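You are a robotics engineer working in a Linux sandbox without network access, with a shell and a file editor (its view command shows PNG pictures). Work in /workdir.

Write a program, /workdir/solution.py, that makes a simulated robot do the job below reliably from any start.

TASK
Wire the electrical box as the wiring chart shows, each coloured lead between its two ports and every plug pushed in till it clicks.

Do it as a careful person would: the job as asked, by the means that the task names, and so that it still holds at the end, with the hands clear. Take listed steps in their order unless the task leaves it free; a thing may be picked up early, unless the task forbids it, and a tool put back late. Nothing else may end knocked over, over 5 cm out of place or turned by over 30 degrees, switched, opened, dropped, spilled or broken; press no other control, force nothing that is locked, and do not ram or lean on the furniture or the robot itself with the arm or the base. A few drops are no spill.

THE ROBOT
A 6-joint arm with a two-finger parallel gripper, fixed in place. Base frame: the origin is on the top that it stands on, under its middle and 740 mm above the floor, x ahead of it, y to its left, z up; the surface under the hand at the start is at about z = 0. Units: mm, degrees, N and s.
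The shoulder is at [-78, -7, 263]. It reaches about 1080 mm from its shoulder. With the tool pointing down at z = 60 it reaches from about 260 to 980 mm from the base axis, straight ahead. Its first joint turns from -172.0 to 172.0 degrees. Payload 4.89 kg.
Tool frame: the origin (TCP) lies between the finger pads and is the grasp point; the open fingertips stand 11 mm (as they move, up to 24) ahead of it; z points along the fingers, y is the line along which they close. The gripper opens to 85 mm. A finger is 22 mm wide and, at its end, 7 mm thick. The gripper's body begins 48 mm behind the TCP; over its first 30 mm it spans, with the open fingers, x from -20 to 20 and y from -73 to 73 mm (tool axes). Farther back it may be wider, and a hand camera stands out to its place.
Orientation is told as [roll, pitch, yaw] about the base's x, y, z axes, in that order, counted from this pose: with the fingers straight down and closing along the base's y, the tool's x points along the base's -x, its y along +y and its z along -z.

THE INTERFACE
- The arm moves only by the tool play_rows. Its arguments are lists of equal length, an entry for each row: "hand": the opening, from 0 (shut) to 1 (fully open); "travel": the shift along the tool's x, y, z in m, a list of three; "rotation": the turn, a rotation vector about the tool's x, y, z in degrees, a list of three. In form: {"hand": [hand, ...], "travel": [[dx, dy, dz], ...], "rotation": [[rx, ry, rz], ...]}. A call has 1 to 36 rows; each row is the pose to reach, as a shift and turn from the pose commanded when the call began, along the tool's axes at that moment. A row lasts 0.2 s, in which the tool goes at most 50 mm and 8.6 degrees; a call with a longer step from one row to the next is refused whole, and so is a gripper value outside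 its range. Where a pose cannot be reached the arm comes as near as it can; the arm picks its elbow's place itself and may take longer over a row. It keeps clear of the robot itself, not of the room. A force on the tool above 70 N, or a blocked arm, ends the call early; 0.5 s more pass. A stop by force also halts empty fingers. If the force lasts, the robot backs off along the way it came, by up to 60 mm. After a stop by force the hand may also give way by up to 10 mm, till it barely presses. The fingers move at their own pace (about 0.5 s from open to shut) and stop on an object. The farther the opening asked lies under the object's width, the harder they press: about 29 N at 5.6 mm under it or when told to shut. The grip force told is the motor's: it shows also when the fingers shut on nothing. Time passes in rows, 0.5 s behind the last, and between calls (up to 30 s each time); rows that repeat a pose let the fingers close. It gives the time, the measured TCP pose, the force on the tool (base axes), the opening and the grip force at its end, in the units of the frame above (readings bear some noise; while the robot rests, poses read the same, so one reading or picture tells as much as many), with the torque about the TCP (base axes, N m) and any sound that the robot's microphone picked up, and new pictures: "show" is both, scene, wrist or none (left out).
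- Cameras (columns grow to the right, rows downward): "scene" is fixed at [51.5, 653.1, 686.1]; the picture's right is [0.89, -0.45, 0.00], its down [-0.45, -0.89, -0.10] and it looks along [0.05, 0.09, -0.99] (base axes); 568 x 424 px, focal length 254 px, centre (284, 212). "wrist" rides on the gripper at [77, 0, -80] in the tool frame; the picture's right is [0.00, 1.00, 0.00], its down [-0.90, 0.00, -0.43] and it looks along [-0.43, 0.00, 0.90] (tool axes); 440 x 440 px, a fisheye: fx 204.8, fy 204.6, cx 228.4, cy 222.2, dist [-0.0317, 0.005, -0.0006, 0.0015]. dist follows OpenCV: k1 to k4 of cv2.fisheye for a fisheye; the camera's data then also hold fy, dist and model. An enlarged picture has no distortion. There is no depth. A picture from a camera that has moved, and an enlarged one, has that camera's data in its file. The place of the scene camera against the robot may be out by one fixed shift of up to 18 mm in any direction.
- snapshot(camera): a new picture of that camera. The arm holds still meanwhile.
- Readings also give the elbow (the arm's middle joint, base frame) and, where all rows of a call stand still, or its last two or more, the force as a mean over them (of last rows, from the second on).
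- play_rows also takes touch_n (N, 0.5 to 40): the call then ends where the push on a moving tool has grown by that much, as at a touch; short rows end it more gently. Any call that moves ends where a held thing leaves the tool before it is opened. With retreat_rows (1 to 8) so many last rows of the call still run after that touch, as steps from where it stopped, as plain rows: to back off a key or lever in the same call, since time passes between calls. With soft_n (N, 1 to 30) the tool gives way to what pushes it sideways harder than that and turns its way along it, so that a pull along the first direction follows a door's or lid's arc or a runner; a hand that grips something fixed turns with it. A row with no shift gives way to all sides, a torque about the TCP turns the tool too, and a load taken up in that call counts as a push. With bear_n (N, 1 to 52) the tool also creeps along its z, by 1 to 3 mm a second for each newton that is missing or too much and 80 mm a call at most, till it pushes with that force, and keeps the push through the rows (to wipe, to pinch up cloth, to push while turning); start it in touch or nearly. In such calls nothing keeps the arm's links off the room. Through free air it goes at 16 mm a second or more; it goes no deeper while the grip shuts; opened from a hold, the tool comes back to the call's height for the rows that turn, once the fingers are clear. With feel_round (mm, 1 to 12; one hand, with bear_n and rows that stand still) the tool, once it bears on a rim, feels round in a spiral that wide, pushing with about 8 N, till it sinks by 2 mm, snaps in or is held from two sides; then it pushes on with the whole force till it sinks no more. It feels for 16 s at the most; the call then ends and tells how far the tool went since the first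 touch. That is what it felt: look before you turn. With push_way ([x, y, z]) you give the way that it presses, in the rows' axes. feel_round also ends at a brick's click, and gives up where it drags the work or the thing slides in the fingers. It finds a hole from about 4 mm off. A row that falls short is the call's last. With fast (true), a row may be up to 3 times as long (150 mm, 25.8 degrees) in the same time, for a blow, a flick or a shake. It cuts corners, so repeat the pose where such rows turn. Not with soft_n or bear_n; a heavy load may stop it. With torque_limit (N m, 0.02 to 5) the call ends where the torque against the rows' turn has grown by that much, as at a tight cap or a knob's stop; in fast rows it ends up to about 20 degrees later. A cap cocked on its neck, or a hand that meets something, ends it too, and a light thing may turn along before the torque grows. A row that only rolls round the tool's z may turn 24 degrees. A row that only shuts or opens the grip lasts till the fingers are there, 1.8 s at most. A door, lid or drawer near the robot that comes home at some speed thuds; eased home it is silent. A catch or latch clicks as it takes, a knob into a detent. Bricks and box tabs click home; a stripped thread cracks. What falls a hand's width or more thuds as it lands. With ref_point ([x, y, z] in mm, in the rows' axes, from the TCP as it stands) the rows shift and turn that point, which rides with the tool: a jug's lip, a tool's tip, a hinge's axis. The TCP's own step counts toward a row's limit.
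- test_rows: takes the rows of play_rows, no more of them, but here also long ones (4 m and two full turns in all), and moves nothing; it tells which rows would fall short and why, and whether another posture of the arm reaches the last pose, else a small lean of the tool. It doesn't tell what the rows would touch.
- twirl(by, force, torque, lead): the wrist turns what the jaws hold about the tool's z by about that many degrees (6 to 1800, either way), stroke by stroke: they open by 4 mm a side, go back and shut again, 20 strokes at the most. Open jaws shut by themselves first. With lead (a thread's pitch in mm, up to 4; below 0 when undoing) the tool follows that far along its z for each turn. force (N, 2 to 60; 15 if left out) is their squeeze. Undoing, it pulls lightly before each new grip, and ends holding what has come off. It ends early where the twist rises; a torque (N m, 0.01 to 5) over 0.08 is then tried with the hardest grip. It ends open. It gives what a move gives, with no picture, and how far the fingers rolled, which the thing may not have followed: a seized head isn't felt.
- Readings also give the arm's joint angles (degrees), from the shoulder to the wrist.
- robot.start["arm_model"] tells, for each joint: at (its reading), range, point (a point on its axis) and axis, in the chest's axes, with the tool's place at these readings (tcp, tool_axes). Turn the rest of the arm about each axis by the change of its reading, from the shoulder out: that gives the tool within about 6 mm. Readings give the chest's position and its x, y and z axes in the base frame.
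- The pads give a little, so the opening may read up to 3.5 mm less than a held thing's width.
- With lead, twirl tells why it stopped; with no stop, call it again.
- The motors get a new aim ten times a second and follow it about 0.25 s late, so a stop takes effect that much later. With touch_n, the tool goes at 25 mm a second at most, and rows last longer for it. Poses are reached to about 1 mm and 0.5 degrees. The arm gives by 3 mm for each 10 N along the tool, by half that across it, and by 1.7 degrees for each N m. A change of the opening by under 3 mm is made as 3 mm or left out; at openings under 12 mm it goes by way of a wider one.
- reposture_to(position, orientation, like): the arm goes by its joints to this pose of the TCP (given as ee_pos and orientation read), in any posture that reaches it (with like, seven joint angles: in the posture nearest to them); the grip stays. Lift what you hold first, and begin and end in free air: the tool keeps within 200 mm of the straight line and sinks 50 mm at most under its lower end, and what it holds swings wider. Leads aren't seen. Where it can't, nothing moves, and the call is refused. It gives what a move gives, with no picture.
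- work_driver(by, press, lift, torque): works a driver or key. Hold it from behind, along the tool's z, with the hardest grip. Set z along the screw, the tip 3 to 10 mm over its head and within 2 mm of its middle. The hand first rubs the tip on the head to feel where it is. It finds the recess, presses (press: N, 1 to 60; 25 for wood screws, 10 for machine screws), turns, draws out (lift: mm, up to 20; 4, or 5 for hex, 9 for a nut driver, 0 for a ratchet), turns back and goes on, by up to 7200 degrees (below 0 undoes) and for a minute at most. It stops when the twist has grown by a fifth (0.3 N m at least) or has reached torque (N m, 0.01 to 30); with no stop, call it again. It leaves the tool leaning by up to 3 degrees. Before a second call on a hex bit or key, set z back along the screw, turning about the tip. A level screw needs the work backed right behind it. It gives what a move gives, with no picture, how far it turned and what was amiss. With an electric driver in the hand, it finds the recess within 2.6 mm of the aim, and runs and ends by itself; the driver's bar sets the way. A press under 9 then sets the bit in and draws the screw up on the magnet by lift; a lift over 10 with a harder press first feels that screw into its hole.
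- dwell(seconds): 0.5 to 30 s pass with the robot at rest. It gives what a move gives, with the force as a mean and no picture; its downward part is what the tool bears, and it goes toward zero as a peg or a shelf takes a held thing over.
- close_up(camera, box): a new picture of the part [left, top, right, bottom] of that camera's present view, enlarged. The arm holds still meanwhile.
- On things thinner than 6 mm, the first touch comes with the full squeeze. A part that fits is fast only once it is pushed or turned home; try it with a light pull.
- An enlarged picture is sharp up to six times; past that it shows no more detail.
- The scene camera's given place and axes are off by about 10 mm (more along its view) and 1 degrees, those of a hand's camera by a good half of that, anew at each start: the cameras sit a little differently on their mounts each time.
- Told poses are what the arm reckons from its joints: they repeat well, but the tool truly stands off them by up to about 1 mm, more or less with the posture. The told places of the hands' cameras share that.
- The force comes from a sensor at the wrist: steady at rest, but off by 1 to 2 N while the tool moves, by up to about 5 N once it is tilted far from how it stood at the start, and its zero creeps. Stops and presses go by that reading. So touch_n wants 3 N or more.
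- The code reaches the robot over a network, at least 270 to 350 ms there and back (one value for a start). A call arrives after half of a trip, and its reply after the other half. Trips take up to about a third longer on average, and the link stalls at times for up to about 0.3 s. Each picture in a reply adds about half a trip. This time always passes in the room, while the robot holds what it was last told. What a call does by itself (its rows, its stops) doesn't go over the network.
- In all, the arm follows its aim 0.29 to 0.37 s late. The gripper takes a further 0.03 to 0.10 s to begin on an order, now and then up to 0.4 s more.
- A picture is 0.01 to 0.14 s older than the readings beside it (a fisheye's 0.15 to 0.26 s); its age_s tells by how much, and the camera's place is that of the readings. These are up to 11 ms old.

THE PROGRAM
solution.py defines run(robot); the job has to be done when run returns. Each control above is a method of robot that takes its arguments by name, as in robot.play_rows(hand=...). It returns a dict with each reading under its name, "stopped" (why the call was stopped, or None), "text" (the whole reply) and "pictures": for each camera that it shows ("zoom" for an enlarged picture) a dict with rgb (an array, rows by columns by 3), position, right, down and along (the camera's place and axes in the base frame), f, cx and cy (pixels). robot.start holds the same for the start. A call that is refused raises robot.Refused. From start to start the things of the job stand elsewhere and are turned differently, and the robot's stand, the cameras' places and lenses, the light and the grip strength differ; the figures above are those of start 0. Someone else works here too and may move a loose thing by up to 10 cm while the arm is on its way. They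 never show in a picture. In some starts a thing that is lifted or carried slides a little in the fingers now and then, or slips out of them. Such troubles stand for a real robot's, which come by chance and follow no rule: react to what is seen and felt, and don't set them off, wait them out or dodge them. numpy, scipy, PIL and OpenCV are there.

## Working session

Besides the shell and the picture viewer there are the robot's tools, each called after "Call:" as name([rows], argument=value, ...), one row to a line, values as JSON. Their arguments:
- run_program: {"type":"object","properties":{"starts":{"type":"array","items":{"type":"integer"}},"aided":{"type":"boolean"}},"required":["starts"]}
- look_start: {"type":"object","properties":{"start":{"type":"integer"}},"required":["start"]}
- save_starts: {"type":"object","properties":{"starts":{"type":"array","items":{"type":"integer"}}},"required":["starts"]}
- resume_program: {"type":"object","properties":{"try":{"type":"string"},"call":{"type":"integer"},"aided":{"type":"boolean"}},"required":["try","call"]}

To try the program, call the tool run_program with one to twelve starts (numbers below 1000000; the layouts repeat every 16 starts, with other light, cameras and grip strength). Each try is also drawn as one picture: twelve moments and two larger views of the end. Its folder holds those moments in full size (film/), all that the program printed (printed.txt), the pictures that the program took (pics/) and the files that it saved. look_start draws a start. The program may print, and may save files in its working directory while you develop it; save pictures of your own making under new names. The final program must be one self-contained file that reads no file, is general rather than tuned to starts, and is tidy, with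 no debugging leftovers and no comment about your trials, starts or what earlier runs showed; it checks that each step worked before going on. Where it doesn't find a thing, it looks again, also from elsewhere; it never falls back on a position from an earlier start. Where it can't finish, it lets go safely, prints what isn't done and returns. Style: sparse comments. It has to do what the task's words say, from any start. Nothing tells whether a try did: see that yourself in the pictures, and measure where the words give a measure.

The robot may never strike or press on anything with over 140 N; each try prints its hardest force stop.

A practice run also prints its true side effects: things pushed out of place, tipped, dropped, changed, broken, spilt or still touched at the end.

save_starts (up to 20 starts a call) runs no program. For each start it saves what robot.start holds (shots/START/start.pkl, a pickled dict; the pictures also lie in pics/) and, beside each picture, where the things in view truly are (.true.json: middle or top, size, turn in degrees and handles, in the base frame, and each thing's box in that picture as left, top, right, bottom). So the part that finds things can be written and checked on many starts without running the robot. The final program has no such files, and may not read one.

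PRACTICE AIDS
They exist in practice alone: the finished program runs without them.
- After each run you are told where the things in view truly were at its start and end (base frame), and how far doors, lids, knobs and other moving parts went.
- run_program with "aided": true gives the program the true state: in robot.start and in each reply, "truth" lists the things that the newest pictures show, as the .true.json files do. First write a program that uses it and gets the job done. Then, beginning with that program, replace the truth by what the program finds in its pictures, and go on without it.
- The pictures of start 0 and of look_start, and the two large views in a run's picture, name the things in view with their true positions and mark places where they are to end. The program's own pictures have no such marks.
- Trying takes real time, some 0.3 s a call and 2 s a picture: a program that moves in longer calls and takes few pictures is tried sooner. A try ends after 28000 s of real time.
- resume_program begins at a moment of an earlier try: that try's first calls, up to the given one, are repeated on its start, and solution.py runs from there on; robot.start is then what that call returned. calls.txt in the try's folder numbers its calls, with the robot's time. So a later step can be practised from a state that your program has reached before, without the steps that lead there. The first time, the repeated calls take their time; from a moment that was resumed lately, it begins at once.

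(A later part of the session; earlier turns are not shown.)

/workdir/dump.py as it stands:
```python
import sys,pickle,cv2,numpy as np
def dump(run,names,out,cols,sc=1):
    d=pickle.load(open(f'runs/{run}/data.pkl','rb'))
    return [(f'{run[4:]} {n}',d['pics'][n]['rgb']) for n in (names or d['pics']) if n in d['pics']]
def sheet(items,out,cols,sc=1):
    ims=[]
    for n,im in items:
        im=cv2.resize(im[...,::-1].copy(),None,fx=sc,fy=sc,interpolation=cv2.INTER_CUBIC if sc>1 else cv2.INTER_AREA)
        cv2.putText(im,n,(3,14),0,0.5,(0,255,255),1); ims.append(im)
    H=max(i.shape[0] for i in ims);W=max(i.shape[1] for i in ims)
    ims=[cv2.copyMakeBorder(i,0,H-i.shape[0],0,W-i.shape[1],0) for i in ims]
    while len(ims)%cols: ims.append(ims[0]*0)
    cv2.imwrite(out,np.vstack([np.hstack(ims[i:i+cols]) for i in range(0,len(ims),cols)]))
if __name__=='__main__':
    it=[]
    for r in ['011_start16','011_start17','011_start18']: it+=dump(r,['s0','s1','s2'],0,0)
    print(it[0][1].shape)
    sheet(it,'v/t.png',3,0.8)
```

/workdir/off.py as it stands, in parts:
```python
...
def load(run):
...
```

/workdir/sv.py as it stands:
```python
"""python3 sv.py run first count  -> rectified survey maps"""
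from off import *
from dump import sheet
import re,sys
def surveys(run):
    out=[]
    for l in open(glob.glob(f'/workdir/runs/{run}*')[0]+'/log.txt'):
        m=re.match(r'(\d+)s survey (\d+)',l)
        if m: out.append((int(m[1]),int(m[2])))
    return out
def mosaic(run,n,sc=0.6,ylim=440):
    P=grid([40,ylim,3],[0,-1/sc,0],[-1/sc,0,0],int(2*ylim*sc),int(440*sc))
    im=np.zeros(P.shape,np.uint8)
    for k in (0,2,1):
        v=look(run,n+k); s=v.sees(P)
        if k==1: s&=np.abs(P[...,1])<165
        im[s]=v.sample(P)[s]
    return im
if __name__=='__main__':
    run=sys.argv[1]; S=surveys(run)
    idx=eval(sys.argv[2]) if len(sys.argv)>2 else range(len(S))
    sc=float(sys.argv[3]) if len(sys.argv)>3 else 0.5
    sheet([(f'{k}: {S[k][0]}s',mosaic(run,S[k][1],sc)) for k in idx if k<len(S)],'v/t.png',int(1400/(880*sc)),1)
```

```bash
cd /workdir && cat src/d_plugs.py src/f_table.py
```

```text
# ---------------------------------------------------------------- seeing plugs

CORNERS = np.array(list(itertools.product((-1, 1), repeat=3)), float)
RING = np.array([[0, math.cos(a), math.sin(a)] for a in np.arange(12) * math.pi / 6])
PARTS = {"body": np.concatenate([CORNERS * (BODY - 1.5 * (1 - np.eye(3)[i])) for i in range(3)]),
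         "nose": CORNERS * NOSE + [BODY[0] + NOSE[0], 0, 0],
         "cone": np.concatenate([RING * 3.75 + [-BODY[0], 0, 0], RING * 2.9 + [-BODY[0] - 6.7, 0, 0]])}
GROUND = grid([TABLE_EDGE + 8, -440, 0], [6, 0, 0], [0, 6, 0], 55, 148).reshape(-1, 3)
TABLE_GAIN = 0.38
CELL = 1.5
HEADINGS = np.arange(-180.0, 180.0, 10.0)


def on_mat(points, margin=0.0):
    return (np.abs(points[..., 0] - MAT_MIDDLE) < MAT_HALF[0] + margin) & (np.abs(points[..., 1]) < MAT_HALF[1] + margin)


def opponents(rgb):
    r, g, b = np.moveaxis(np.log(rgb + 12.0), -1, 0)
    return (r - (g + b) / 2) + 0.866j * (g - b)


def neutral_tint(view):
    """The camera's colour cast, from the bluish mat."""
    points = GROUND[view.sees(GROUND) & on_mat(GROUND)]
    return opponents(np.median(view.sample(points), 0)) + 0.018 + 0.01j


class Sight:
    """A view taken apart into brightness and the colours of the leads."""

    def __init__(self, view, tint):
        self.view = view
        rgb = cv2.GaussianBlur(view.rgb.astype(np.float32), (0, 0), 0.6)
        # Glare falsifies colours, so they are taken from the nearest pixel without it.
        glare = cv2.dilate(view.rgb.max(2), np.ones((3, 3))) > 252
        raw = opponents(rgb)
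        colour = (raw - tint)[tuple(distance_transform_edt(glare, return_distances=False, return_indices=True))]
        self.chroma = np.minimum(np.abs(colour), np.where(glare, 2.5 * np.minimum(np.abs(raw), np.abs(raw - tint)), 9)).astype(np.float32)
        off_hue = np.abs(wrap(np.angle(colour, deg=True)[..., None] - HUES))
        self.kind = np.where(off_hue.min(2) < 30, off_hue.argmin(2), -1)
        self.light = np.log(rgb.max(2) + 12) + 0.12 * ramp(rgb.min(2), 235, 255)
        ground = GROUND[view.sees(GROUND)]
        levels = view.sample(ground, self.light) - TABLE_GAIN * ~on_mat(ground) if len(ground) > 20 else self.light
        self.mat_light = float(np.median(levels))

    def mask(self, colour):
        if colour == WHITE:
            return ramp(self.chroma, 0.16, 0.09) * ramp(self.light - self.mat_light, 0.1, 0.28)
        return ramp(self.chroma, 0.07, 0.15) * (self.kind == colour)

    def leads(self, points, hidden=()):
        """For each colour, how surely a lead shows at the points; white is told only from the dark mat."""
        shown = np.ones(self.light.shape, np.float32)
        for plug in hidden:
            plug.paint(self.view, shown, 0, 3)
        masks = np.array([self.view.sample(points, self.mask(colour) * shown) for colour in range(len(COLOURS))])
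        masks[WHITE] *= on_mat(points, -6)
        return masks * self.view.sees(points)

    def cores(self, points):
        """False on a map's cells where colour has only bled from a lead nearby."""
        chroma = self.view.sample(points, self.chroma)
        return (chroma > 0.6 * cv2.dilate(chroma, np.ones((9, 9)))) | (self.view.sample(points, self.mask(WHITE)) > 0.5)

    def tone(self, colour):
        """Falls at the outline of a plug of this colour."""
        if colour == WHITE:
            return self.light - 1.5 * np.clip(self.chroma - 0.08, 0, 0.3)
        return np.sqrt(self.chroma * (self.kind == colour) + np.float32(0.1))


class Plug:
    def __init__(self, colour, pose, score=0.0):
        self.colour, self.pose, self.score = colour, np.array(pose, float), score
        self.place, self.heading, self.axes = self.pose[:3], self.pose[3], turn(self.pose[3:])
        roll = wrap(2 * self.pose[5]) / 2
        self.on_side = abs(roll) > 65
        self.half_width, self.half_height = BODY[[2, 1]] if self.on_side else BODY[1:]
        askew = roll - math.copysign(90, roll) * self.on_side
        propped = self.place[2] > self.half_height + 1.8 or abs(self.pose[4]) > 5
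        height = max(self.place[2], self.half_height + BODY[0] * abs(self.axes[2, 0])) if propped else self.half_height
        lean = np.interp(abs(askew), (12, 12.1, 20, 44, 60), (0, 12, 20, 20, 34))
        self.upright = pose_at([*self.place[:2], height], wrap(self.heading), self.pose[4] * propped, math.copysign(lean, askew))

    def points(self, local):
        return self.place + np.asarray(local, float) @ self.axes.T

    def hull(self, view, part="body"):
        return cv2.convexHull(view.project(self.points(PARTS[part])).astype(np.float32))

    def paint(self, view, image, value, grow=0):
        for part in PARTS:
            hull = self.hull(view, part).round().astype(np.int32)
            cv2.fillConvexPoly(image, hull, value)
            cv2.polylines(image, [hull], True, value, 2 * grow + 1)

    def outline(self, view):
        """Points of the plug on its visible outline, their outward normals in the picture, and which are dark."""
        camera = (view.place - self.place) @ self.axes
        hulls = {part: self.hull(view, part) for part in PARTS}
        in_front = {"nose": camera[0] > BODY[0], "cone": camera[0] < -BODY[0]}
        hiders = {"body": [part for part in in_front if in_front[part]],
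                  "nose": [] if in_front["nose"] else ["body"], "cone": [] if in_front["cone"] else ["body"]}
        points, normals, dark = [], [], []
        for part, corners in PARTS.items():
            uv = view.project(self.points(corners))
            ring = cv2.convexHull(uv.astype(np.float32), returnPoints=False)[:, 0]
            lengths = np.linalg.norm(uv[np.roll(ring, -1)] - uv[ring], axis=1)
            ends = np.cumsum(lengths)
            for at in (np.arange(count := 48 if part == "body" else 14) + 0.5) / count * ends[-1]:
                k = int(np.searchsorted(ends, at))
                a, b, share = ring[k], ring[(k + 1) % len(ring)], 1 - (ends[k] - at) / lengths[k]
                pixel, (du, dv) = uv[a] + share * (uv[b] - uv[a]), (uv[b] - uv[a]) / lengths[k]
                if all(cv2.pointPolygonTest(hulls[other], tuple(pixel), False) < 0 for other in hiders[part]):
                    points.append(corners[a] + share * (corners[b] - corners[a]))
                    normals.append(np.array([dv, -du]) * np.sign(np.dot([dv, -du], pixel - uv.mean(0))))
                    dark.append(part != "body")
        return np.array(points), np.array(normals), np.array(dark)


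def outline_scorer(plug, sight, blur):
    """A function that rates poses near the plug's by the contrast along the outline, blurred over so many mm."""
    view = sight.view
    points, normals, dark = plug.outline(view)
    across = np.linalg.norm(np.ptp(view.project(plug.place + view.axes[:, :2].T * [[0.7], [-0.7]]), axis=0)) / 1.4
    reach = max(blur * across, 0.9)
    layers = cv2.GaussianBlur(np.dstack([sight.tone(plug.colour), -sight.light]), (0, 0), 0.5 * reach)
    layer = dark.astype(int)
    either_way = 0.6 if plug.colour == WHITE else 0.0

    def score(poses):
        uv = view.project(poses[:, None, :3] + points @ turn(poses[:, 3:]).transpose(0, 2, 1))
        drop = (pixels(layers, uv - reach * normals) - pixels(layers, uv + reach * normals))[:, np.arange(len(layer)), layer]
        drop = np.maximum(drop, -either_way * drop * ~dark)
        return np.mean(drop / (drop + np.where(dark, 0.35, 0.2)), 1)
    return score


def strain(poses, likely, freedom):
    return 0.012 * np.log1p(np.sum(((poses - likely) / freedom) ** 2, -1))


def fit_plug(plug, sights, spread, blurs=(1.6, 0.8, 0.4), rest=None):
    """Moves a plug till its outline fits the pictures; rest draws it to a pose that it is likely to have."""
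    noise = np.random.default_rng(0)
    spread = np.array(spread, float)
    step = np.diag(spread)
    for blur in blurs:
        scorers = [outline_scorer(plug, sight, blur) for sight in sights]
        pose = plug.pose
        for _ in range(5):
            moves = noise.standard_normal((110, 6)) @ step
            moves[0] = 0
            poses = pose + np.concatenate([moves[:, :3] @ turn([plug.heading, 0, 0]).T, moves[:, 3:]], 1)
            scores = np.mean([scorer(poses) for scorer in scorers], 0)
            best = np.argsort((0 if rest is None else strain(poses, *rest)) - scores)[:16]
            pose = poses[best[:8]].mean(0)
            values, vectors = np.linalg.eigh(0.7 * moves[best].T @ moves[best] / len(best) + 0.2 * step.T @ step)
            step = (vectors * np.sqrt(np.maximum(values, 0))).T
        plug = Plug(plug.colour, pose, float(np.mean([scorer(pose[None]) for scorer in scorers])))
        step = np.linalg.qr(np.concatenate([step, np.diag(0.12 * blur * spread)]))[1]
    return plug


@functools.cache
def plug_kernels():
    """For each heading, the kernels that pick out a plug's body, its surroundings, and its dark ends."""
    offsets = grid([-36, -36, 0], [CELL, 0, 0], [0, CELL, 0], 49, 49).reshape(-1, 3)
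    x, y, _ = np.moveaxis(offsets @ turn([[heading, 0, 0] for heading in HEADINGS]), -1, 0)

    def zone(at_x, half_x, at_y, half_y):
        weights = ramp(half_x - np.abs(x - at_x), -0.7, 0.7) * ramp(half_y - np.abs(np.abs(y) - at_y), -0.7, 0.7)
        return (weights / weights.sum(1, keepdims=True)).astype(np.float32).T
    nose, cord = zone(22, 4, 0, 5), zone(-29, 4, 0, 1.8)
    ends = 0.5 * zone(-20, 2.5, 0, 2.5) + 0.25 * nose - 0.25 * cord - 0.3 * zone(-22, 4, 8, 3) - 0.2 * zone(23, 4, 12, 3)
    return zone(0, 15, 0, 7), 0.15 * cord - 0.2 * nose - 0.2 * zone(0, 14, 14, 3), ends


def find_plugs(sight, colour, low, high, seated, solids):
    """The loose plugs of a colour that lie between two corners on the table, best first."""
    view, low = sight.view, np.array(low, float) - 36
    points = grid([*low, 11], [CELL, 0, 0], [0, CELL, 0], *((np.array(high) + 36 - low) / CELL).astype(int))
    free = np.ones(sight.light.shape, np.float32)
    for plug in seated:
        plug.paint(view, free, 0, 2)
    valid = view.sees(points) * view.sample(points, free) * np.all([solid.distance(points - [8, 0, 0]) > 0 for solid in solids], 0)
    body = (view.sample(points, sight.mask(colour)) * valid).astype(np.float32)
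    hollows = cv2.morphologyEx(view.sample(points, sight.light), cv2.MORPH_BLACKHAT, np.ones((11, 11)))
    dark = (ramp(hollows, 0.1, 0.55) * valid).astype(np.float32)
    likely = (cv2.blur(body, (9, 9)) > 0.55) & (cv2.dilate(dark, np.ones((33, 33))) > 0.3)
    v, u = np.nonzero(likely[24:-24, 24:-24])
    if not len(v):
        return []
    body, dark = (sliding_window_view(layer, (49, 49))[v, u].reshape(len(v), -1) for layer in (body, dark))
    inner, around, ends = plug_kernels()
    match = (body @ inner) ** 2 * (0.45 + body @ around + dark @ ends)
    places, found = points[v + 24, u + 24] - 4 * UP, []
    while match.max() > 0.45 and len(found) < 8:
        k, first = np.unravel_index(match.argmax(), match.shape)
        gaps = np.linalg.norm(places - places[k], axis=1)
        for way in (first, (first + len(HEADINGS) // 2) % len(HEADINGS)):
            plug = fit_plug(Plug(colour, pose_at(places[k], HEADINGS[way])), [sight], (2.5, 2.5, 0, 6, 0, 0), (1.6, 0.8))
            plug.score += 0.5 * match[gaps < 4, way].max()
            found.append(plug)
        match[gaps < 14] = 0
    return distinct(found)


def distinct(plugs):
    """Leaves out the plugs that claim a part of a better one."""
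    spine = [[x, 0, 0] for x in (-20, -8, 0, 8, 21)]
    kept = []
    for plug in sorted(plugs, key=lambda p: -p.score):
        if all(np.linalg.norm(plug.points(spine)[:, None] - other.points(spine), axis=2).min() > 7.5 for other in kept):
            kept.append(plug)
    return kept


def settle_plug(plug, sights):
    """The exact pose of a plug on the table: flat, on its side, or propped up and twisted by a cord."""
    fits = []
    for roll, height, freedom in ((0, BODY[2], 1), (90, BODY[1], 1), (30, 13, 2.5), (-30, 13, 2.5), (65, 13, 2.5), (-65, 13, 2.5)):
        start = pose_at([*plug.place[:2], height], plug.heading, 8 * (1 - freedom), roll)
        rest = start, np.array([1e3, 1e3, 1.0, 1e3, 3.0, 5.0]) * freedom ** 2
        fit = fit_plug(Plug(plug.colour, start), sights, (2, 2, 0, 4, 0, 0), (1.6, 0.7))
        fit = fit_plug(fit, sights, (1.5, 1, 1.5 * freedom, 2, 4 * freedom, 6 * freedom), (1.2, 0.6, 0.35), rest)
        fits.append((fit.score - 0.015 * (freedom - 1), fit))
    return max(fits, key=lambda pair: pair[0])[1]


# ---------------------------------------------------------------- the leads on the table, and where to take hold

MAP = grid([TABLE_EDGE + 10, -480, 3], [1, 0, 0], [0, 1, 0], 330, 960)
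NEAR = grid([-45, -30, 0], [1, 0, 0], [0, 1, 0], 91, 61)
GRASP_OPENING = 28.0
Hold = collections.namedtuple("Hold", "point heading length end")


def band(points, width):
    """The cells of the map along a line through points on the table."""
    cells = np.zeros(MAP.shape[:2], np.uint8)
    cv2.polylines(cells, [(np.array(points)[:, :2] - MAP[0, 0, :2]).round().astype(np.int32)], False, 1, width)
    return cells > 0


def grown(mask, size):
    return cv2.dilate(mask.astype(np.uint8), np.ones((size, size))) > 0


def without_specks(mask):
    """Where leads cross, their colours mix into specks of a third."""
    _, pieces, stats, _ = cv2.connectedComponentsWithStats(cv2.medianBlur(mask.astype(np.uint8), 3))
    return (pieces > 0) & (stats[pieces, 4] > 80)


class Table:
    """The loose plugs, and a map of the cords, from pictures taken at one place above the mat."""

    def __init__(self, sights, spans, wanted, seated, solids, doubt):
        self.sights = sights
        found = [plug for sight, (low, high) in zip(sights, spans) for colour in np.flatnonzero(wanted)
                 for plug in find_plugs(sight, colour, (TABLE_EDGE + 5, low), (70, high), seated, solids)]
        found = [plug for plug in distinct(found) if plug.score > (0.6 if plug.colour == WHITE else 0.4)]
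        found.sort(key=lambda plug: doubt(plug) - plug.score)
        self.plugs = [plug for colour, count in enumerate(wanted) for plug in [p for p in found if p.colour == colour][:count]]
        masks = np.max([sight.leads(MAP) * sight.cores(MAP) for sight in sights], 0) > 0.5
        self.masks = np.array([without_specks(mask) for mask in masks])
        self.tones = np.zeros(MAP.shape[:2], complex)
        for sight, (low, high) in zip(sights, spans):
            rows = (MAP[:, 0, 1] > low) & (MAP[:, 0, 1] < high)
            self.tones[rows] = opponents(sight.view.sample(MAP[rows]))

    def sight_of(self, plug):
        return min(self.sights, key=lambda sight: np.linalg.norm(sight.view.project(plug.place) - len(sight.light) / 2))

    def others(self, plug):
        return [other for other in self.plugs if np.linalg.norm(other.place - plug.place) > 14]

    def partner(self, plug):
        return next((other for other in self.others(plug) if other.colour == plug.colour), None)

    def shape(self, colour):
        """The cells of a lead, with the dark ends of its plugs."""
        return np.any([self.masks[colour]] + [band(plug.points([[-27, 0, 0], [-12, 0, 0]]), 5) for plug in self.plugs if plug.colour == colour], 0)

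    def breaks(self, colour, other):
        """How often the other lead interrupts this one by lying over it; where their colours blur, the nearer one counts."""
        own, strange = self.shape(colour), self.shape(other)
        shared = grown(own, 13) & grown(strange, 13)
        near, far = (np.abs(self.tones - self.tones[self.masks[k]].sum() / max(1, self.masks[k].sum())) for k in (colour, other))
        pieces, zones = (cv2.connectedComponents(cells.astype(np.uint8))[1] for cells in (own | shared & ~strange & (near < far), shared))
        large = np.flatnonzero(np.bincount(pieces[own], minlength=1) > 30)
        return sum(max(0, len(np.intersect1d(pieces[own & (zones == zone)], large)) - 1) for zone in range(1, zones.max() + 1))

    def meet(self, colour, other):
        """Whether two leads touch or cross."""
        own, strange = (np.any([self.masks[k]] + [band(plug.points([[-22, 0, 0], [20, 0, 0]]), 12) for plug in self.plugs if plug.colour == k], 0)
                        for k in (colour, other))
        return np.sum(grown(strange, 8) & own & (MAP[..., 0] < -50)) > 6

    def litter(self, colours, points, width):
        """The area of these leads, in square centimetres, along a line on the table."""
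        return float(self.masks[:, band(points, width)][list(colours)].any(0).sum()) / 100

    def beside(self, cells, reach):
        """The loose plugs that lie within reach of these cells of the map."""
        return frozenset(plug for plug in self.plugs if np.any(cells & band([plug.place, plug.place], 2 * reach)))

    def cord_holds(self, colour, origin):
        """Clear, straight places in the half of a cord that is farther from the origin, best first."""
        own = self.masks[colour].astype(np.uint8)
        bodies = cv2.morphologyEx(own, cv2.MORPH_OPEN, np.ones((12, 12)))
        room = cv2.distanceTransform(1 - (bodies | np.delete(self.masks, colour, 0).any(0)), cv2.DIST_L2, 3)
        cord = (own > 0) & (room > 3)
        cells = MAP[cord]
        if len(cells) < 60:
            return []
        picked = np.unique(cells // 7, axis=0, return_index=True)[1]
        points, room = cells[picked], room[cord][picked]
        gaps = np.linalg.norm(points[:, None] - points, axis=2)
        start = np.linalg.norm(points - origin, axis=1)
        links = np.maximum(gaps * (gaps < 15), minimum_spanning_tree(gaps * (gaps < 120)).toarray())
        lengths = start.min() + dijkstra(links, directed=False, indices=start.argmin())
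        ends = [plug.place for plug in self.plugs if plug.colour == colour and np.linalg.norm(plug.place - origin) > 5]
        end = ends[0] if ends else points[np.where(np.isfinite(lengths), lengths, 0).argmax()]
        holds = []
        for k in np.flatnonzero((lengths > 130) & (lengths < LEAD_LENGTH) & (room > 13)):
            near = cells[np.linalg.norm(cells - points[k], axis=1) < 18]
            _, spread, axes = np.linalg.svd(near - near.mean(0), full_matrices=False)
            if len(near) > 60 and spread[1] < 0.35 * spread[0]:
                holds.append((min(room[k], 24) + 0.15 * lengths[k], Hold(near.mean(0), bearing(axes[0]), lengths[k], end)))
        return [hold for _, hold in sorted(holds, key=lambda pair: -pair[0])]


class Grasp:
    """A way to take a plug: the tool's lean, its turn, how far forward, and how high the fingertips stay."""

    def __init__(self, tilt, roll, flip, along, low):
        self.lean, self.along, self.low = (flip, tilt, roll), along, low

    def cost(self, direct):
        """Leaning back suits plugging in; for a plug that has to be laid down again, upright is best."""
        flip, tilt, roll = self.lean
        leaning = abs(abs(tilt) - TILT) / 40 + flip / 180 if direct else 2.0 + abs(tilt) / 40 + flip / 400
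        return leaning + abs(roll) / 15 + abs(self.along + 1.5) / 16 + self.low / 20

    def local(self, plug, level=False):
        """The tool in the plug's axes; with level, as it is once the pads have squared the plug up."""
        flip, tilt, roll = self.lean
        pose = pose_at((0, 0, 0), flip, tilt, 0 if level else roll)
        across, closing, along = tool_axes(pose).T
        height = self.low + FINGER_HALF * abs(across[2]) + 18 * abs(closing[2]) - plug.half_height
        return shifted(pose, [self.along, 0, height] + 0.1 * tilt * ahead(flip) - FINGER_TIP * along)

    def pose(self, plug):
        """The tool on the bench, raised where a fingertip would meet the table."""
        pose = compose(plug.upright, self.local(plug))
        across, closing, along = tool_axes(pose).T
        lowest = pose[2] + FINGER_TIP * along[2] - FINGER_HALF * abs(across[2]) - 18 * abs(closing[2])
        up = turn(plug.upright[3:])[:, 2]
        return shifted(pose, up / up[2] * max(0.0, 1.0 - lowest))

    def obstruction(self, plug, around):
        """How much lies where the fingers would come down and close."""
        cords, bodies, cover = around
        pose = self.local(plug, True)
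        across, _, along = tool_axes(pose).T
        x, y = NEAR[..., 0], np.abs(NEAR[..., 1])

        def under(height):
            offset = np.stack([x, 0 * x, 0 * x + height - plug.half_height], -1) - pose[:3]
            return (np.abs(offset @ across) < FINGER_HALF + 1.5) & (offset @ along < FINGER_TIP + 0.5)
        swept = (y > plug.half_width) & (y < GRASP_OPENING / 2 + 9)
        low, high = under(4.2) * (self.low < 4.2), under(8) | under(13)
        return float(np.sum(swept * (cords * (low / 12 + high / 250) + bodies * high / 8) + cover * high / 3))


PLUGGING_GRASPS = [Grasp(sign * back, 0, flip, along, low) for sign, flip in ((1, 0), (-1, 180))
                   for back in (35, 29, 41, 52) for along in (-1.5, -6) for low in (1.5, 5.2)]
GRASPS = PLUGGING_GRASPS + [Grasp(*values) for values in itertools.product(
    (15, 0, -15), (0, -10, 10, -20, 20), (0, 180), (0, -13, 13), (1.5, 5.2))]
GRASPS += [Grasp(-sign * 30, 0, flip, along, low) for sign, flip in ((1, 0), (-1, 180)) for along in (0, 13) for low in (1.5, 5.2)]


def surroundings(plug, sight, others, plugged):
    """Maps round a plug, in its axes: cords beside it, higher things beside it, and cords over it."""
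    ground = plug.place * [1, 1, 0] + NEAR @ turn([plug.heading, 0, 0]).T
    cords = sight.leads(ground + 3 * UP, [plug]).max(0)
    high = sight.leads(ground + 11 * UP, [plug])
    bodies = cv2.morphologyEx(high.max(0), cv2.MORPH_OPEN, np.ones((10, 10)))
    bodies = np.maximum(bodies, 0.3 * high[plugged].max(0, initial=0) * (ground[..., 0] > -135))
    for other in others:
        local = (ground + other.place[2] * UP - other.place) @ other.axes
        bodies = np.maximum(bodies, (np.abs(local[..., 0] - 2) < 24) & (np.abs(local[..., 1]) < BODY[1]))
    on_top = sight.leads(ground + (plug.place[2] + plug.half_height + 2) * UP)
    strange = np.delete(on_top, plug.colour, 0).max(0) * (on_top[plug.colour] < 0.3)
    return cords, bodies, cv2.erode(strange, np.ones((2, 2))) * (np.abs(NEAR[..., 0]) < 15) * (np.abs(NEAR[..., 1]) < 6)
```

Call:
resume_program(try="049_start148", call=792)

```text
start 148: the program crashed; ended at 1372 s after 35 calls; force stops 0; side effects: none; picture: runs/055_start148/film.png
truly, at the start (base frame, mm): green lead middle [364.0, 85.0, 4.0]; green plug middle [306.0, 177.0, 7.0], turned 16.0 degrees; green plug middle [356.0, 191.0, 7.0], turned 16.0 degrees; red lead middle [401.0, 11.0, 3.0]; red plug middle [369.0, 113.0, 7.0], turned 3.0 degrees; red plug middle [421.0, 116.0, 7.0], turned 3.0 degrees; orange lead middle [535.0, -19.0, 3.0]; orange plug middle [496.0, 80.0, 7.0], turned 7.0 degrees; orange plug middle [548.0, 87.0, 7.0], turned 7.0 degrees; yellow lead middle [843.0, 15.0, 3.0]; yellow plug middle [805.0, 115.0, 7.0], turned 7.0 degrees; yellow plug middle [856.0, 122.0, 7.0], turned 7.0 degrees; blue lead middle [781.0, -85.0, 3.0]; blue plug middle [797.0, 22.0, 7.0], turned -22.0 degrees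; blue plug middle [845.0, 2.0, 7.0], turned -22.0 degrees; white lead middle [989.0, 60.0, 3.0]
truly, at the end (base frame, mm): green lead middle [550.0, 53.0, 65.0]; green plug middle [661.0, 37.0, 11.0], turned -66.0 degrees; green plug middle [523.0, -26.0, 10.0], turned -175.0 degrees; red lead middle [495.0, 74.0, 46.0]; red plug middle [554.0, 159.0, 40.0], turned 0.0 degrees; red plug middle [460.0, 159.0, 106.0], turned 0.0 degrees; orange lead middle [801.0, 65.0, 45.0]; orange plug middle [746.0, 159.0, 40.0], turned 0.0 degrees; orange plug middle [840.0, 159.0, 106.0], turned 0.0 degrees; yellow lead middle [559.0, 68.0, 45.0]; yellow plug middle [490.0, 159.0, 40.0], turned 0.0 degrees; yellow plug middle [612.0, 159.0, 106.0], turned 0.0 degrees; blue lead middle [609.0, 71.0, 56.0]; blue plug middle [682.0, 159.0, 40.0], turned 0.0 degrees; blue plug middle [536.0, 159.0, 106.0], turned 0.0 degrees; white lead middle [592.0, -20.0, 26.0]
seen [-245.  -42.    9.  -55.    0.   90.] True
width 14.0 0 1
[-0.3 -0.2 -1.4]
[ 0.  -0.4 -0.8]
Traceback (most recent call last):
  File "solution.py", line 1760, in run
    plug, sight = job.examine([p for p in job.table.plugs if p.colour == colour][0])
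                              ~~~~~~~~~~~~~~~~~~~~~~~~~~~~~~~~~~~~~~~~~~~~~~~~~~^^^
IndexError: list index out of range
```

```bash
cd /workdir && cat runs/055_start148/log.txt | cut -c1-400 | tail; cat t16.py; cat runs/055_start148/calls.txt | tail -40
```

```text
1295s survey 2 <green [-100.0 -29.4 7.0 -63.9 0.00 0.00] 0.98> <green [-282.4 -152.7 7.0 -99.5 0.00 0.00] 0.92> <white [-245.2 -42.0 7.0 -56.2 0.00 0.00] 0.80>
1302s examine 5 <white [-243.4 -43.8 7.0 -54.3 0.00 0.00] 0.75>
1313s width 14.0 [-0.51 -0.42 -0.51 -0.07 -0.10 -0.20] [-0.16 -0.38 0.15]
1370s survey 7 <green [-191.3 129.5 7.0 -169.6 0.00 0.00] 1.01> <green [-133.8 -7.5 7.0 -66.5 0.00 0.00] 0.92>
from sv import *
items=[]
for a in sys.argv[1:]:
    run,ks=a.split(':'); S=surveys(run)
    items+=[(f'{run[-2:]} {k}: {S[k][0]}s',mosaic(run,S[k][1],0.52)) for k in eval(ks+',') if k<len(S)]
sheet(items,'v/t.png',3,1)
788 1288.0 s close_up
789 1288.6 s close_up
790 1289.1 s test_rows
791 1291.3 s play_rows
792 1291.7 s close_up
793 1292.1 s snapshot
794 1292.6 s close_up
795 1293.1 s test_rows
796 1294.9 s play_rows
797 1295.2 s close_up
798 1295.8 s close_up
799 1296.3 s close_up
800 1297.7 s test_rows
801 1302.3 s play_rows
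802 1302.6 s close_up
803 1303.4 s test_rows
804 1306.6 s play_rows
805 1306.9 s close_up
806 1308.8 s play_rows
807 1310.8 s play_rows
808 1312.6 s play_rows
809 1320.8 s play_rows
810 1322.4 s play_rows
811 1327.7 s play_rows
812 1331.3 s play_rows
813 1331.6 s snapshot
814 1337.0 s play_rows
815 1340.6 s play_rows
816 1345.0 s play_rows
817 1350.8 s play_rows
818 1354.4 s play_rows
819 1356.4 s play_rows
820 1358.2 s play_rows
821 1360.4 s play_rows
822 1360.8 s test_rows
823 1366.2 s play_rows
824 1369.8 s play_rows
825 1370.1 s close_up
826 1370.7 s close_up
827 1371.2 s close_up
```

View /workdir/runs/055_start148/film.png

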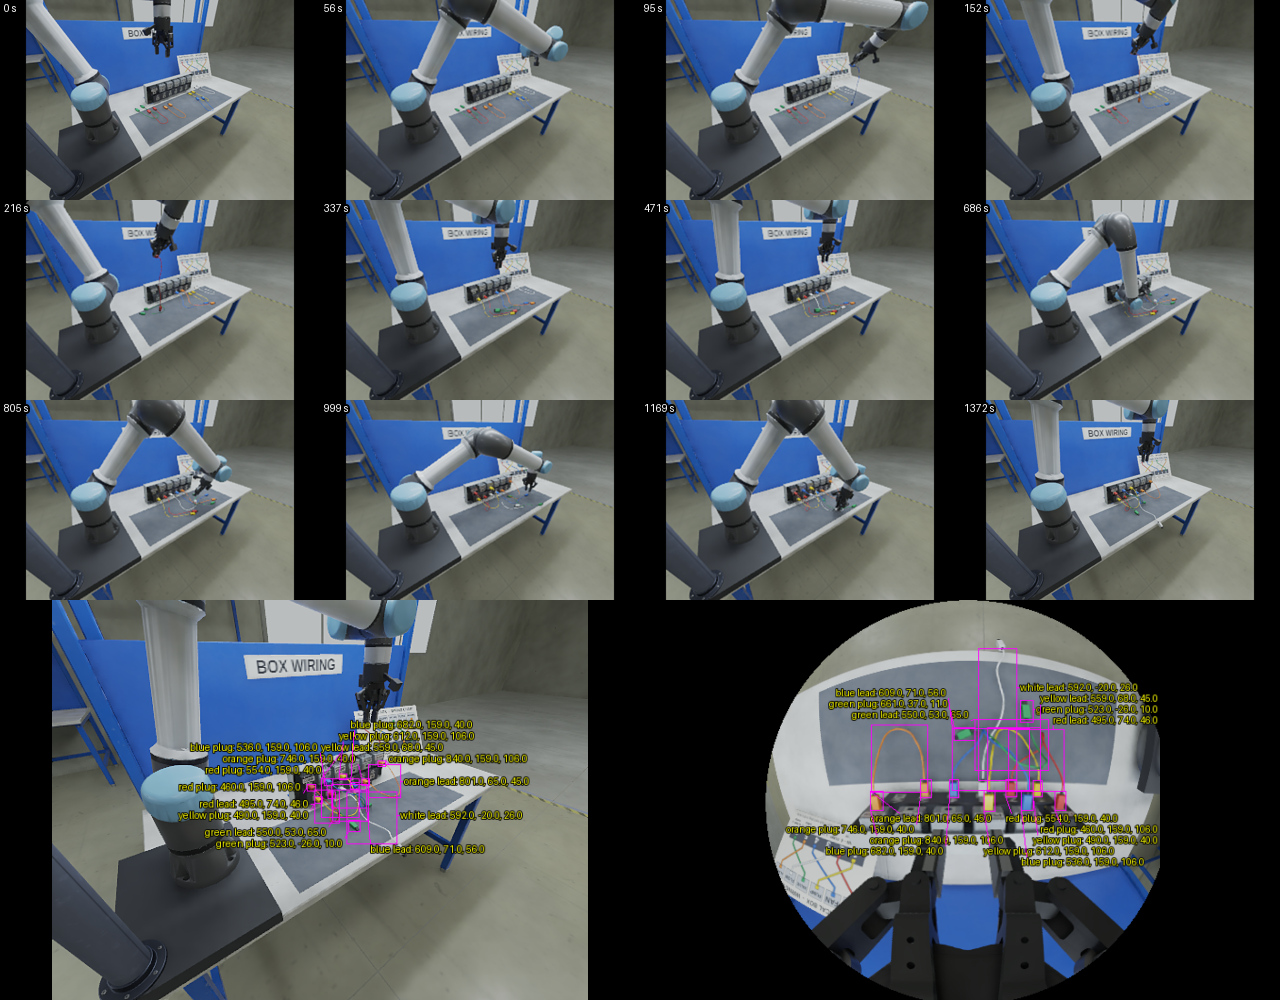

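```bash
cd /workdir && ls runs/055_start148/pics | head -30; cat t17.py; cat sv.py | head -60
```

```text
853_zoom.json
853_zoom.png
854_wrist.json
854_wrist.png
855_zoom.json
855_zoom.png
858_zoom.json
858_zoom.png
859_zoom.json
859_zoom.png
860_zoom.json
860_zoom.png
864_zoom.json
864_zoom.png
867_zoom.json
867_zoom.png
875_scene.json
875_scene.png
887_zoom.json
887_zoom.png
888_zoom.json
888_zoom.png
889_zoom.json
889_zoom.png
from off import *
from dump import sheet
items=[]
for a in sys.argv[1:]:
    run,ks=a.split(':')
    for k in eval(ks+','):
        v=look(run,k); items.append((f'{run[-2:]} {k} {v.time:.0f}s',cv2.resize(v.rgb,(340,340),interpolation=cv2.INTER_AREA)))
sheet(items,'v/t.png',4,1)
"""python3 sv.py run first count  -> rectified survey maps"""
from off import *
from dump import sheet
import re,sys
def surveys(run):
    out=[]
    for l in open(glob.glob(f'/workdir/runs/{run}*')[0]+'/log.txt'):
        m=re.match(r'(\d+)s survey (\d+)',l)
        if m: out.append((int(m[1]),int(m[2])))
    return out
def mosaic(run,n,sc=0.6,ylim=440):
    P=grid([40,ylim,3],[0,-1/sc,0],[-1/sc,0,0],int(2*ylim*sc),int(440*sc))
    im=np.zeros(P.shape,np.uint8)
    for k in (0,2,1):
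        v=look(run,n+k); s=v.sees(P)
        if k==1: s&=np.abs(P[...,1])<165
        im[s]=v.sample(P)[s]
    return im
if __name__=='__main__':
    run=sys.argv[1]; S=surveys(run)
    idx=eval(sys.argv[2]) if len(sys.argv)>2 else range(len(S))
    sc=float(sys.argv[3]) if len(sys.argv)>3 else 0.5
    sheet([(f'{k}: {S[k][0]}s',mosaic(run,S[k][1],sc)) for k in idx if k<len(S)],'v/t.png',int(1400/(880*sc)),1)
```

```bash
cd /workdir && python3 - <<'E'
import cv2,numpy as np
a=[cv2.resize(cv2.imread(f'runs/055_start148/pics/{n}_zoom.png'),(600,600)) for n in (859,888)]
cv2.imwrite('v/t.png',np.hstack(a))
E
```

```text
(no output)
```

View /workdir/v/t.png

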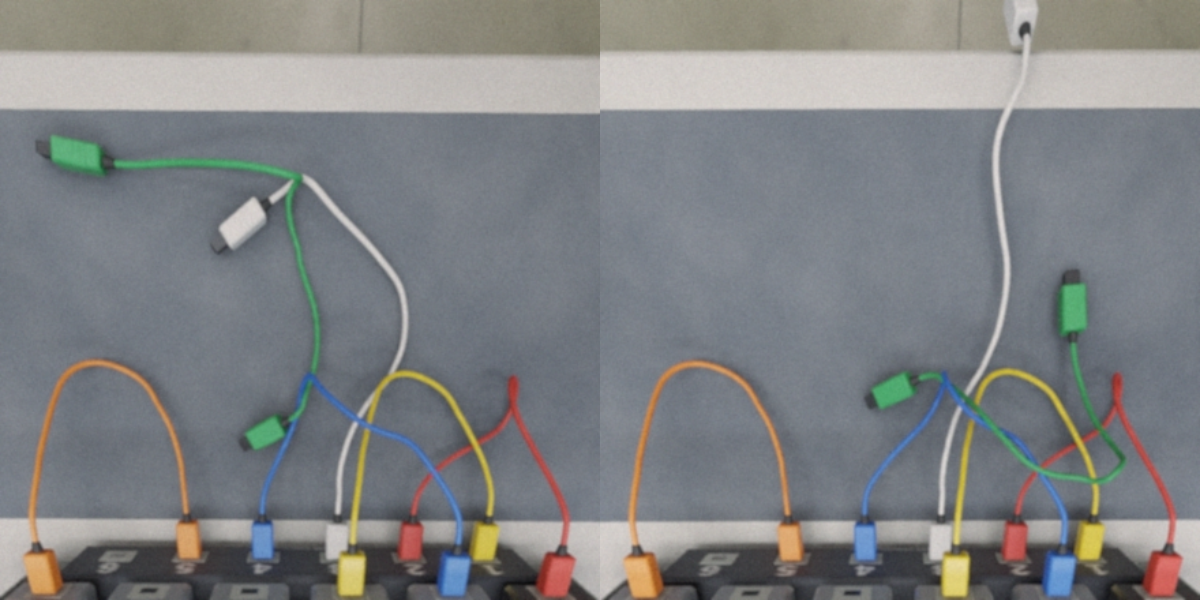

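```bash
cd /workdir && cat t45.py; cat ed.py; cat src/z_debug.py; for r in 038 042 049; do python3 t45.py $r | tail -40 | cut -c1-200; done | head -120
```

```text
import re,glob,sys,collections
tot=collections.defaultdict(list)
for f in sorted(sum([glob.glob(f'runs/{p}_*/log.txt') for p in sys.argv[1:]],[])):
    ev=[];cur=None
    for l in open(f):
        w=l.split()
        if len(w)<2: continue
        if w[1]=='next': cur=dict(c=w[2][1:],port=int(w[-1]),t=w[0],res='-',width=0,carry=''); ev.append(cur)
        elif cur is None: continue
        elif w[1]=='TUG': ev.append(dict(c=w[2],port=-1,res='tug',width=0,carry='',t=w[0])); cur=None
        elif w[1]=='width': cur['width']=float(w[2])
        elif w[1]=='carry': cur['carry']=l
        elif w[1]=='NOTIN': cur['notin']=1
        elif w[1] in('STAGED','SEATED'): cur['res']=w[1]
        elif w[1]=='TROUBLE' and cur['res']=='-': cur['res']=' '.join(w[2:5])
    for i,e in enumerate(ev):
        if e['res']!='STAGED': continue
        kind=('lower ' if e['port']<6 else 'upper ')+('side' if e['width']<16 else 'flat')+(' notin' if 'notin' in e else ' hang' if ' 280.0 ' in e['carry'] else ' low')
        n=next((x for x in ev[i+1:] if x['c']==e['c']),None)
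        o='none' if n is None else 'onside' if 12<n['width']<16 else n['res']
        tot[kind].append((o,f[5:].split('/')[0].replace('_start',':')+'@'+e['t']))
for k,v in sorted(tot.items()):
    print(k,len(v),dict(collections.Counter(o for o,_ in v)))
    if 'flat' in k: print('     ',[f'{w} {o[:6]}' for o,w in v if o!='SEATED'][:24])
def sub(path, old, new):
    s=open(path).read()
    assert s.count(old)==1, (path, old, s.count(old))
    open(path,'w').write(s.replace(old,new))
def between(path, a, b, new):
    s=open(path).read(); i=s.index(a); j=s.index(b,i) if b else len(s)
    open(path,'w').write(s[:i]+new+s[j:])
A,B,C,D,E,F,G=['/workdir/src/'+n+'.py' for n in 'a_base b_arm c_bench d_plugs e_chart f_table g_job'.split()]


import pickle as _pk
_n = [0]
def log(*a):
    def f(x):
        if isinstance(x, Plug): return f"<{COLOURS[x.colour]} {f(x.pose)} {x.score:.2f}>"
        if isinstance(x, np.ndarray): return "[" + " ".join(f(v) for v in x.tolist()) + "]"
        if isinstance(x, (list, tuple)): return "(" + " ".join(f(v) for v in x) + ")"
        if isinstance(x, (float, np.floating)): return f"{x:.2f}" if abs(x) < 2 else f"{x:.1f}"
        return str(x)
    with open("log.txt", "a") as o: print(f"{_arm[0].reading['time']:.0f}s" if _arm else "", *[f(x) for x in a], file=o)
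_arm = []
_init = Arm.__init__
def _new(self, robot):
    _init(self, robot); _arm.append(self)
Arm.__init__ = _new
_look = Arm.look
def _keep(self, *a, **k):
    v = _look(self, *a, **k); _n[0] += 1
    _pk.dump(dict(picture=v.picture, frame=self.frame.values, mount=self.mount, pose=self.pose, time=self.reading["time"]), open(f"look{_n[0]:03d}.pkl", "wb"))
    v.number = _n[0]
    return v
Arm.look = _keep

_play = Arm._play
def _told(self, rows, **k):
    s = _play(self, rows, **k)
    if s and "touch_n" not in k: log("STOP", s[:60], rows[-1], self.pose, self.force)
    return s
Arm._play = _told
lower flat hang 10 {'SEATED': 10}
      []
lower flat low 3 {'SEATED': 2, 'other leads lie': 1}
      ['038:114@505s other ']
upper flat low 17 {'SEATED': 10, 'tug': 1, 'STAGED': 6}
      ['038:114@872s tug', '038:114@912s STAGED', '038:117@680s STAGED', '038:118@554s STAGED', '038:118@847s STAGED', '038:118@951s STAGED', '038:118@999s STAGED']
upper flat notin 2 {'STAGED': 2}
      ['038:118@705s STAGED', '038:118@1095s STAGED']
upper side low 1 {'SEATED': 1}
lower flat hang 10 {'SEATED': 8, 'onside': 2}
      ['042:132@320s onside', '042:138@420s onside']
lower flat low 4 {'other leads lie': 1, 'SEATED': 2, 'onside': 1}
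      ['042:130@410s other ', '042:138@1852s onside']
lower flat notin 1 {'SEATED': 1}
      []
lower side low 24 {'onside': 21, 'tug': 1, 'none': 2}
upper flat low 8 {'SEATED': 4, 'STAGED': 2, 'onside': 2}
      ['042:138@1102s STAGED', '042:138@1194s onside', '042:138@2350s STAGED', '042:138@2580s onside']
upper flat notin 3 {'SEATED': 2, 'onside': 1}
      ['042:138@2396s onside']
upper side low 18 {'onside': 12, 'tug': 1, 'STAGED': 2, 'SEATED': 2, 'the plug has': 1}
lower flat hang 13 {'SEATED': 11, 'STAGED': 2}
      ['049:138@451s STAGED', '049:154@262s STAGED']
lower flat low 7 {'onside': 1, 'SEATED': 3, 'a finger came': 1, 'the plug slipped': 1, 'STAGED': 1}
      ['049:138@570s onside', '049:154@318s a fing', '049:162@550s the pl', '049:162@647s STAGED']
lower side hang 2 {'the fingers did': 1, 'the plug lies': 1}
lower side low 1 {'the plug lies': 1}
upper flat low 10 {'SEATED': 6, 'STAGED': 3, 'onside': 1}
      ['049:148@792s STAGED', '049:148@1079s STAGED', '049:148@1132s STAGED', '049:148@1187s onside']
upper flat notin 3 {'STAGED': 2, 'onside': 1}
      ['049:138@1025s STAGED', '049:138@1082s onside', '049:162@963s STAGED']
upper side low 15 {'onside': 12, 'STAGED': 1, 'a finger came': 1, 'SEATED': 1}
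```

```bash
cd /workdir && python3 - <<'E'
import pickle,glob
for s in (0,1,2,3,4):
    d=pickle.load(open(f'shots/{s}/start.pkl','rb'))
    print(s,d['arm_model']['range'], d['joint angles'])
E
for f in runs/049_*/log.txt; do grep -h CAL $f | cut -c1-90; done; cat src/y_resume.py; cat fake.py | head -60
```

```text
0 [[-170.0, 170.0], [-95.0, 112.0], [0.0, 0.0], [2.0, 164.0], [-66.0, 273.0], [-170.0, 170.0], [-175.0, 175.0]] [92.8, 17.7, 0.0, 83.5, 101.3, 90.0, 92.7]
1 [[-170.0, 170.0], [-95.0, 112.0], [0.0, 0.0], [2.0, 164.0], [-66.0, 273.0], [-170.0, 170.0], [-175.0, 175.0]] [-23.4, 8.1, 0.0, 93.0, 101.1, 90.0, -23.4]
2 [[-170.0, 170.0], [-95.0, 112.0], [0.0, 0.0], [2.0, 164.0], [-66.0, 273.0], [-170.0, 170.0], [-175.0, 175.0]] [-6.8, -6.1, 0.0, 99.3, 93.3, 90.1, -6.8]
3 [[-170.0, 170.0], [-95.0, 112.0], [0.0, 0.0], [2.0, 164.0], [-66.0, 273.0], [-170.0, 170.0], [-175.0, 175.0]] [-9.3, -9.4, 0.0, 118.1, 108.6, 90.0, -9.7]
4 [[-170.0, 170.0], [-95.0, 112.0], [0.0, 0.0], [2.0, 164.0], [-66.0, 273.0], [-170.0, 170.0], [-175.0, 175.0]] [29.2, 5.6, 0.0, 92.4, 97.8, 89.8, 29.4]
43s CAL [649.4 -219.5 0.69 -90.0] [4.7 -1.13 -1.60 -0.10 0.36 -0.11] 0.14
43s CAL [339.9 -578.8 -0.06 -134.9] [5.5 -0.31 8.8 0.04 -0.16 0.33] 0.33
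42s CAL [599.5 -218.9 -0.13 -90.1] [0.34 5.5 -5.8 -0.05 -0.38 0.59] 0.17
39s CAL [219.0 600.5 0.45 -0.03] [-2.6 -1.72 -1.03 -0.18 0.09 0.21] 0.18
40s CAL [649.3 -30.4 0.65 90.0] [-2.4 -2.7 2.5 0.00 0.35 -0.65] 0.16
42s CAL [600.0 -81.4 0.64 90.1] [-4.9 -1.48 3.9 -0.59 -0.52 0.29] 0.14
43s CAL [599.3 -219.1 0.09 -90.0] [-2.2 0.30 -7.0 -0.04 -0.37 0.14] 0.15
42s CAL [650.1 169.2 0.11 90.1] [0.15 -0.83 10.2 -0.43 0.16 -0.09] 0.13
42s CAL [649.5 -218.5 0.03 -90.0] [-0.47 0.96 -5.7 -0.02 0.42 0.17] 0.20
41s CAL [649.7 169.3 0.13 90.0] [3.9 2.3 7.1 0.27 -0.04 0.45] 0.12
45s CAL [338.9 -578.6 0.31 -135.0] [1.45 3.7 6.6 -0.41 -0.29 0.34] 0.18
42s CAL [600.0 -219.7 0.39 -89.9] [-0.79 -5.6 -5.4 0.18 -0.43 -0.48] 0.12

def resumed(robot, frame, mount):
    class R:
        def __getattr__(self, k): return getattr(robot, k)
    r = R(); r.start = dict(robot.start)
    r.start["pictures"] = robot.snapshot(camera="wrist")["pictures"]
    if "ee_pos" not in r.start: r.start.update({k: v for k, v in robot.dwell(seconds=0.5).items() if k != "pictures"})
    r.start["arm_model"] = {'range': [[-170.0, 170.0], [-95.0, 112.0], [0.0, 0.0], [2.0, 164.0], [-66.0, 273.0], [-170.0, 170.0], [-175.0, 175.0]], 'point': [[60.0, 0.0, 0.0], [-77.8, -6.7, 0.0], [-77.8, -6.7, 0.0], [46.7, 128.8, 404.9], [28.1, 512.8, 328.5], [-98.7, 506.7, 328.5], [-103.6, 606.7, 228.6]], 'axis': [[0.0, 0.0, 1.0], [-0.9988, -0.0485, 0.0], [0.0, 0.0, 0.0], [-0.9988, -0.0485, 0.0], [0.9988, 0.0485, 0.0], [0.0485, -0.9988, -0.001], [0.0001, 0.001, -1.0]], 'tcp': [-103.6, 606.8, 86.6]}
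    r.start["chest position"] = [0.0, 0.0, 263.1]
    arm = Arm(r); arm.frame = Frame(*frame); arm.mount = np.array(mount); arm.solids = list(FURNITURE)
    return arm
from off import *
class R:
    class Refused(Exception): pass
    def __init__(s,k): s.start=pickle.load(open(f'/workdir/shots/{k}/start.pkl','rb'))
def fake(run,k):
    d=pickle.load(open(f'/workdir/runs/{run}/look012.pkl','rb'))
    a=Arm(R(k)); a.frame=Frame(*d['frame']); a.mount=d['mount']; a.solids=list(FURNITURE); return a
```

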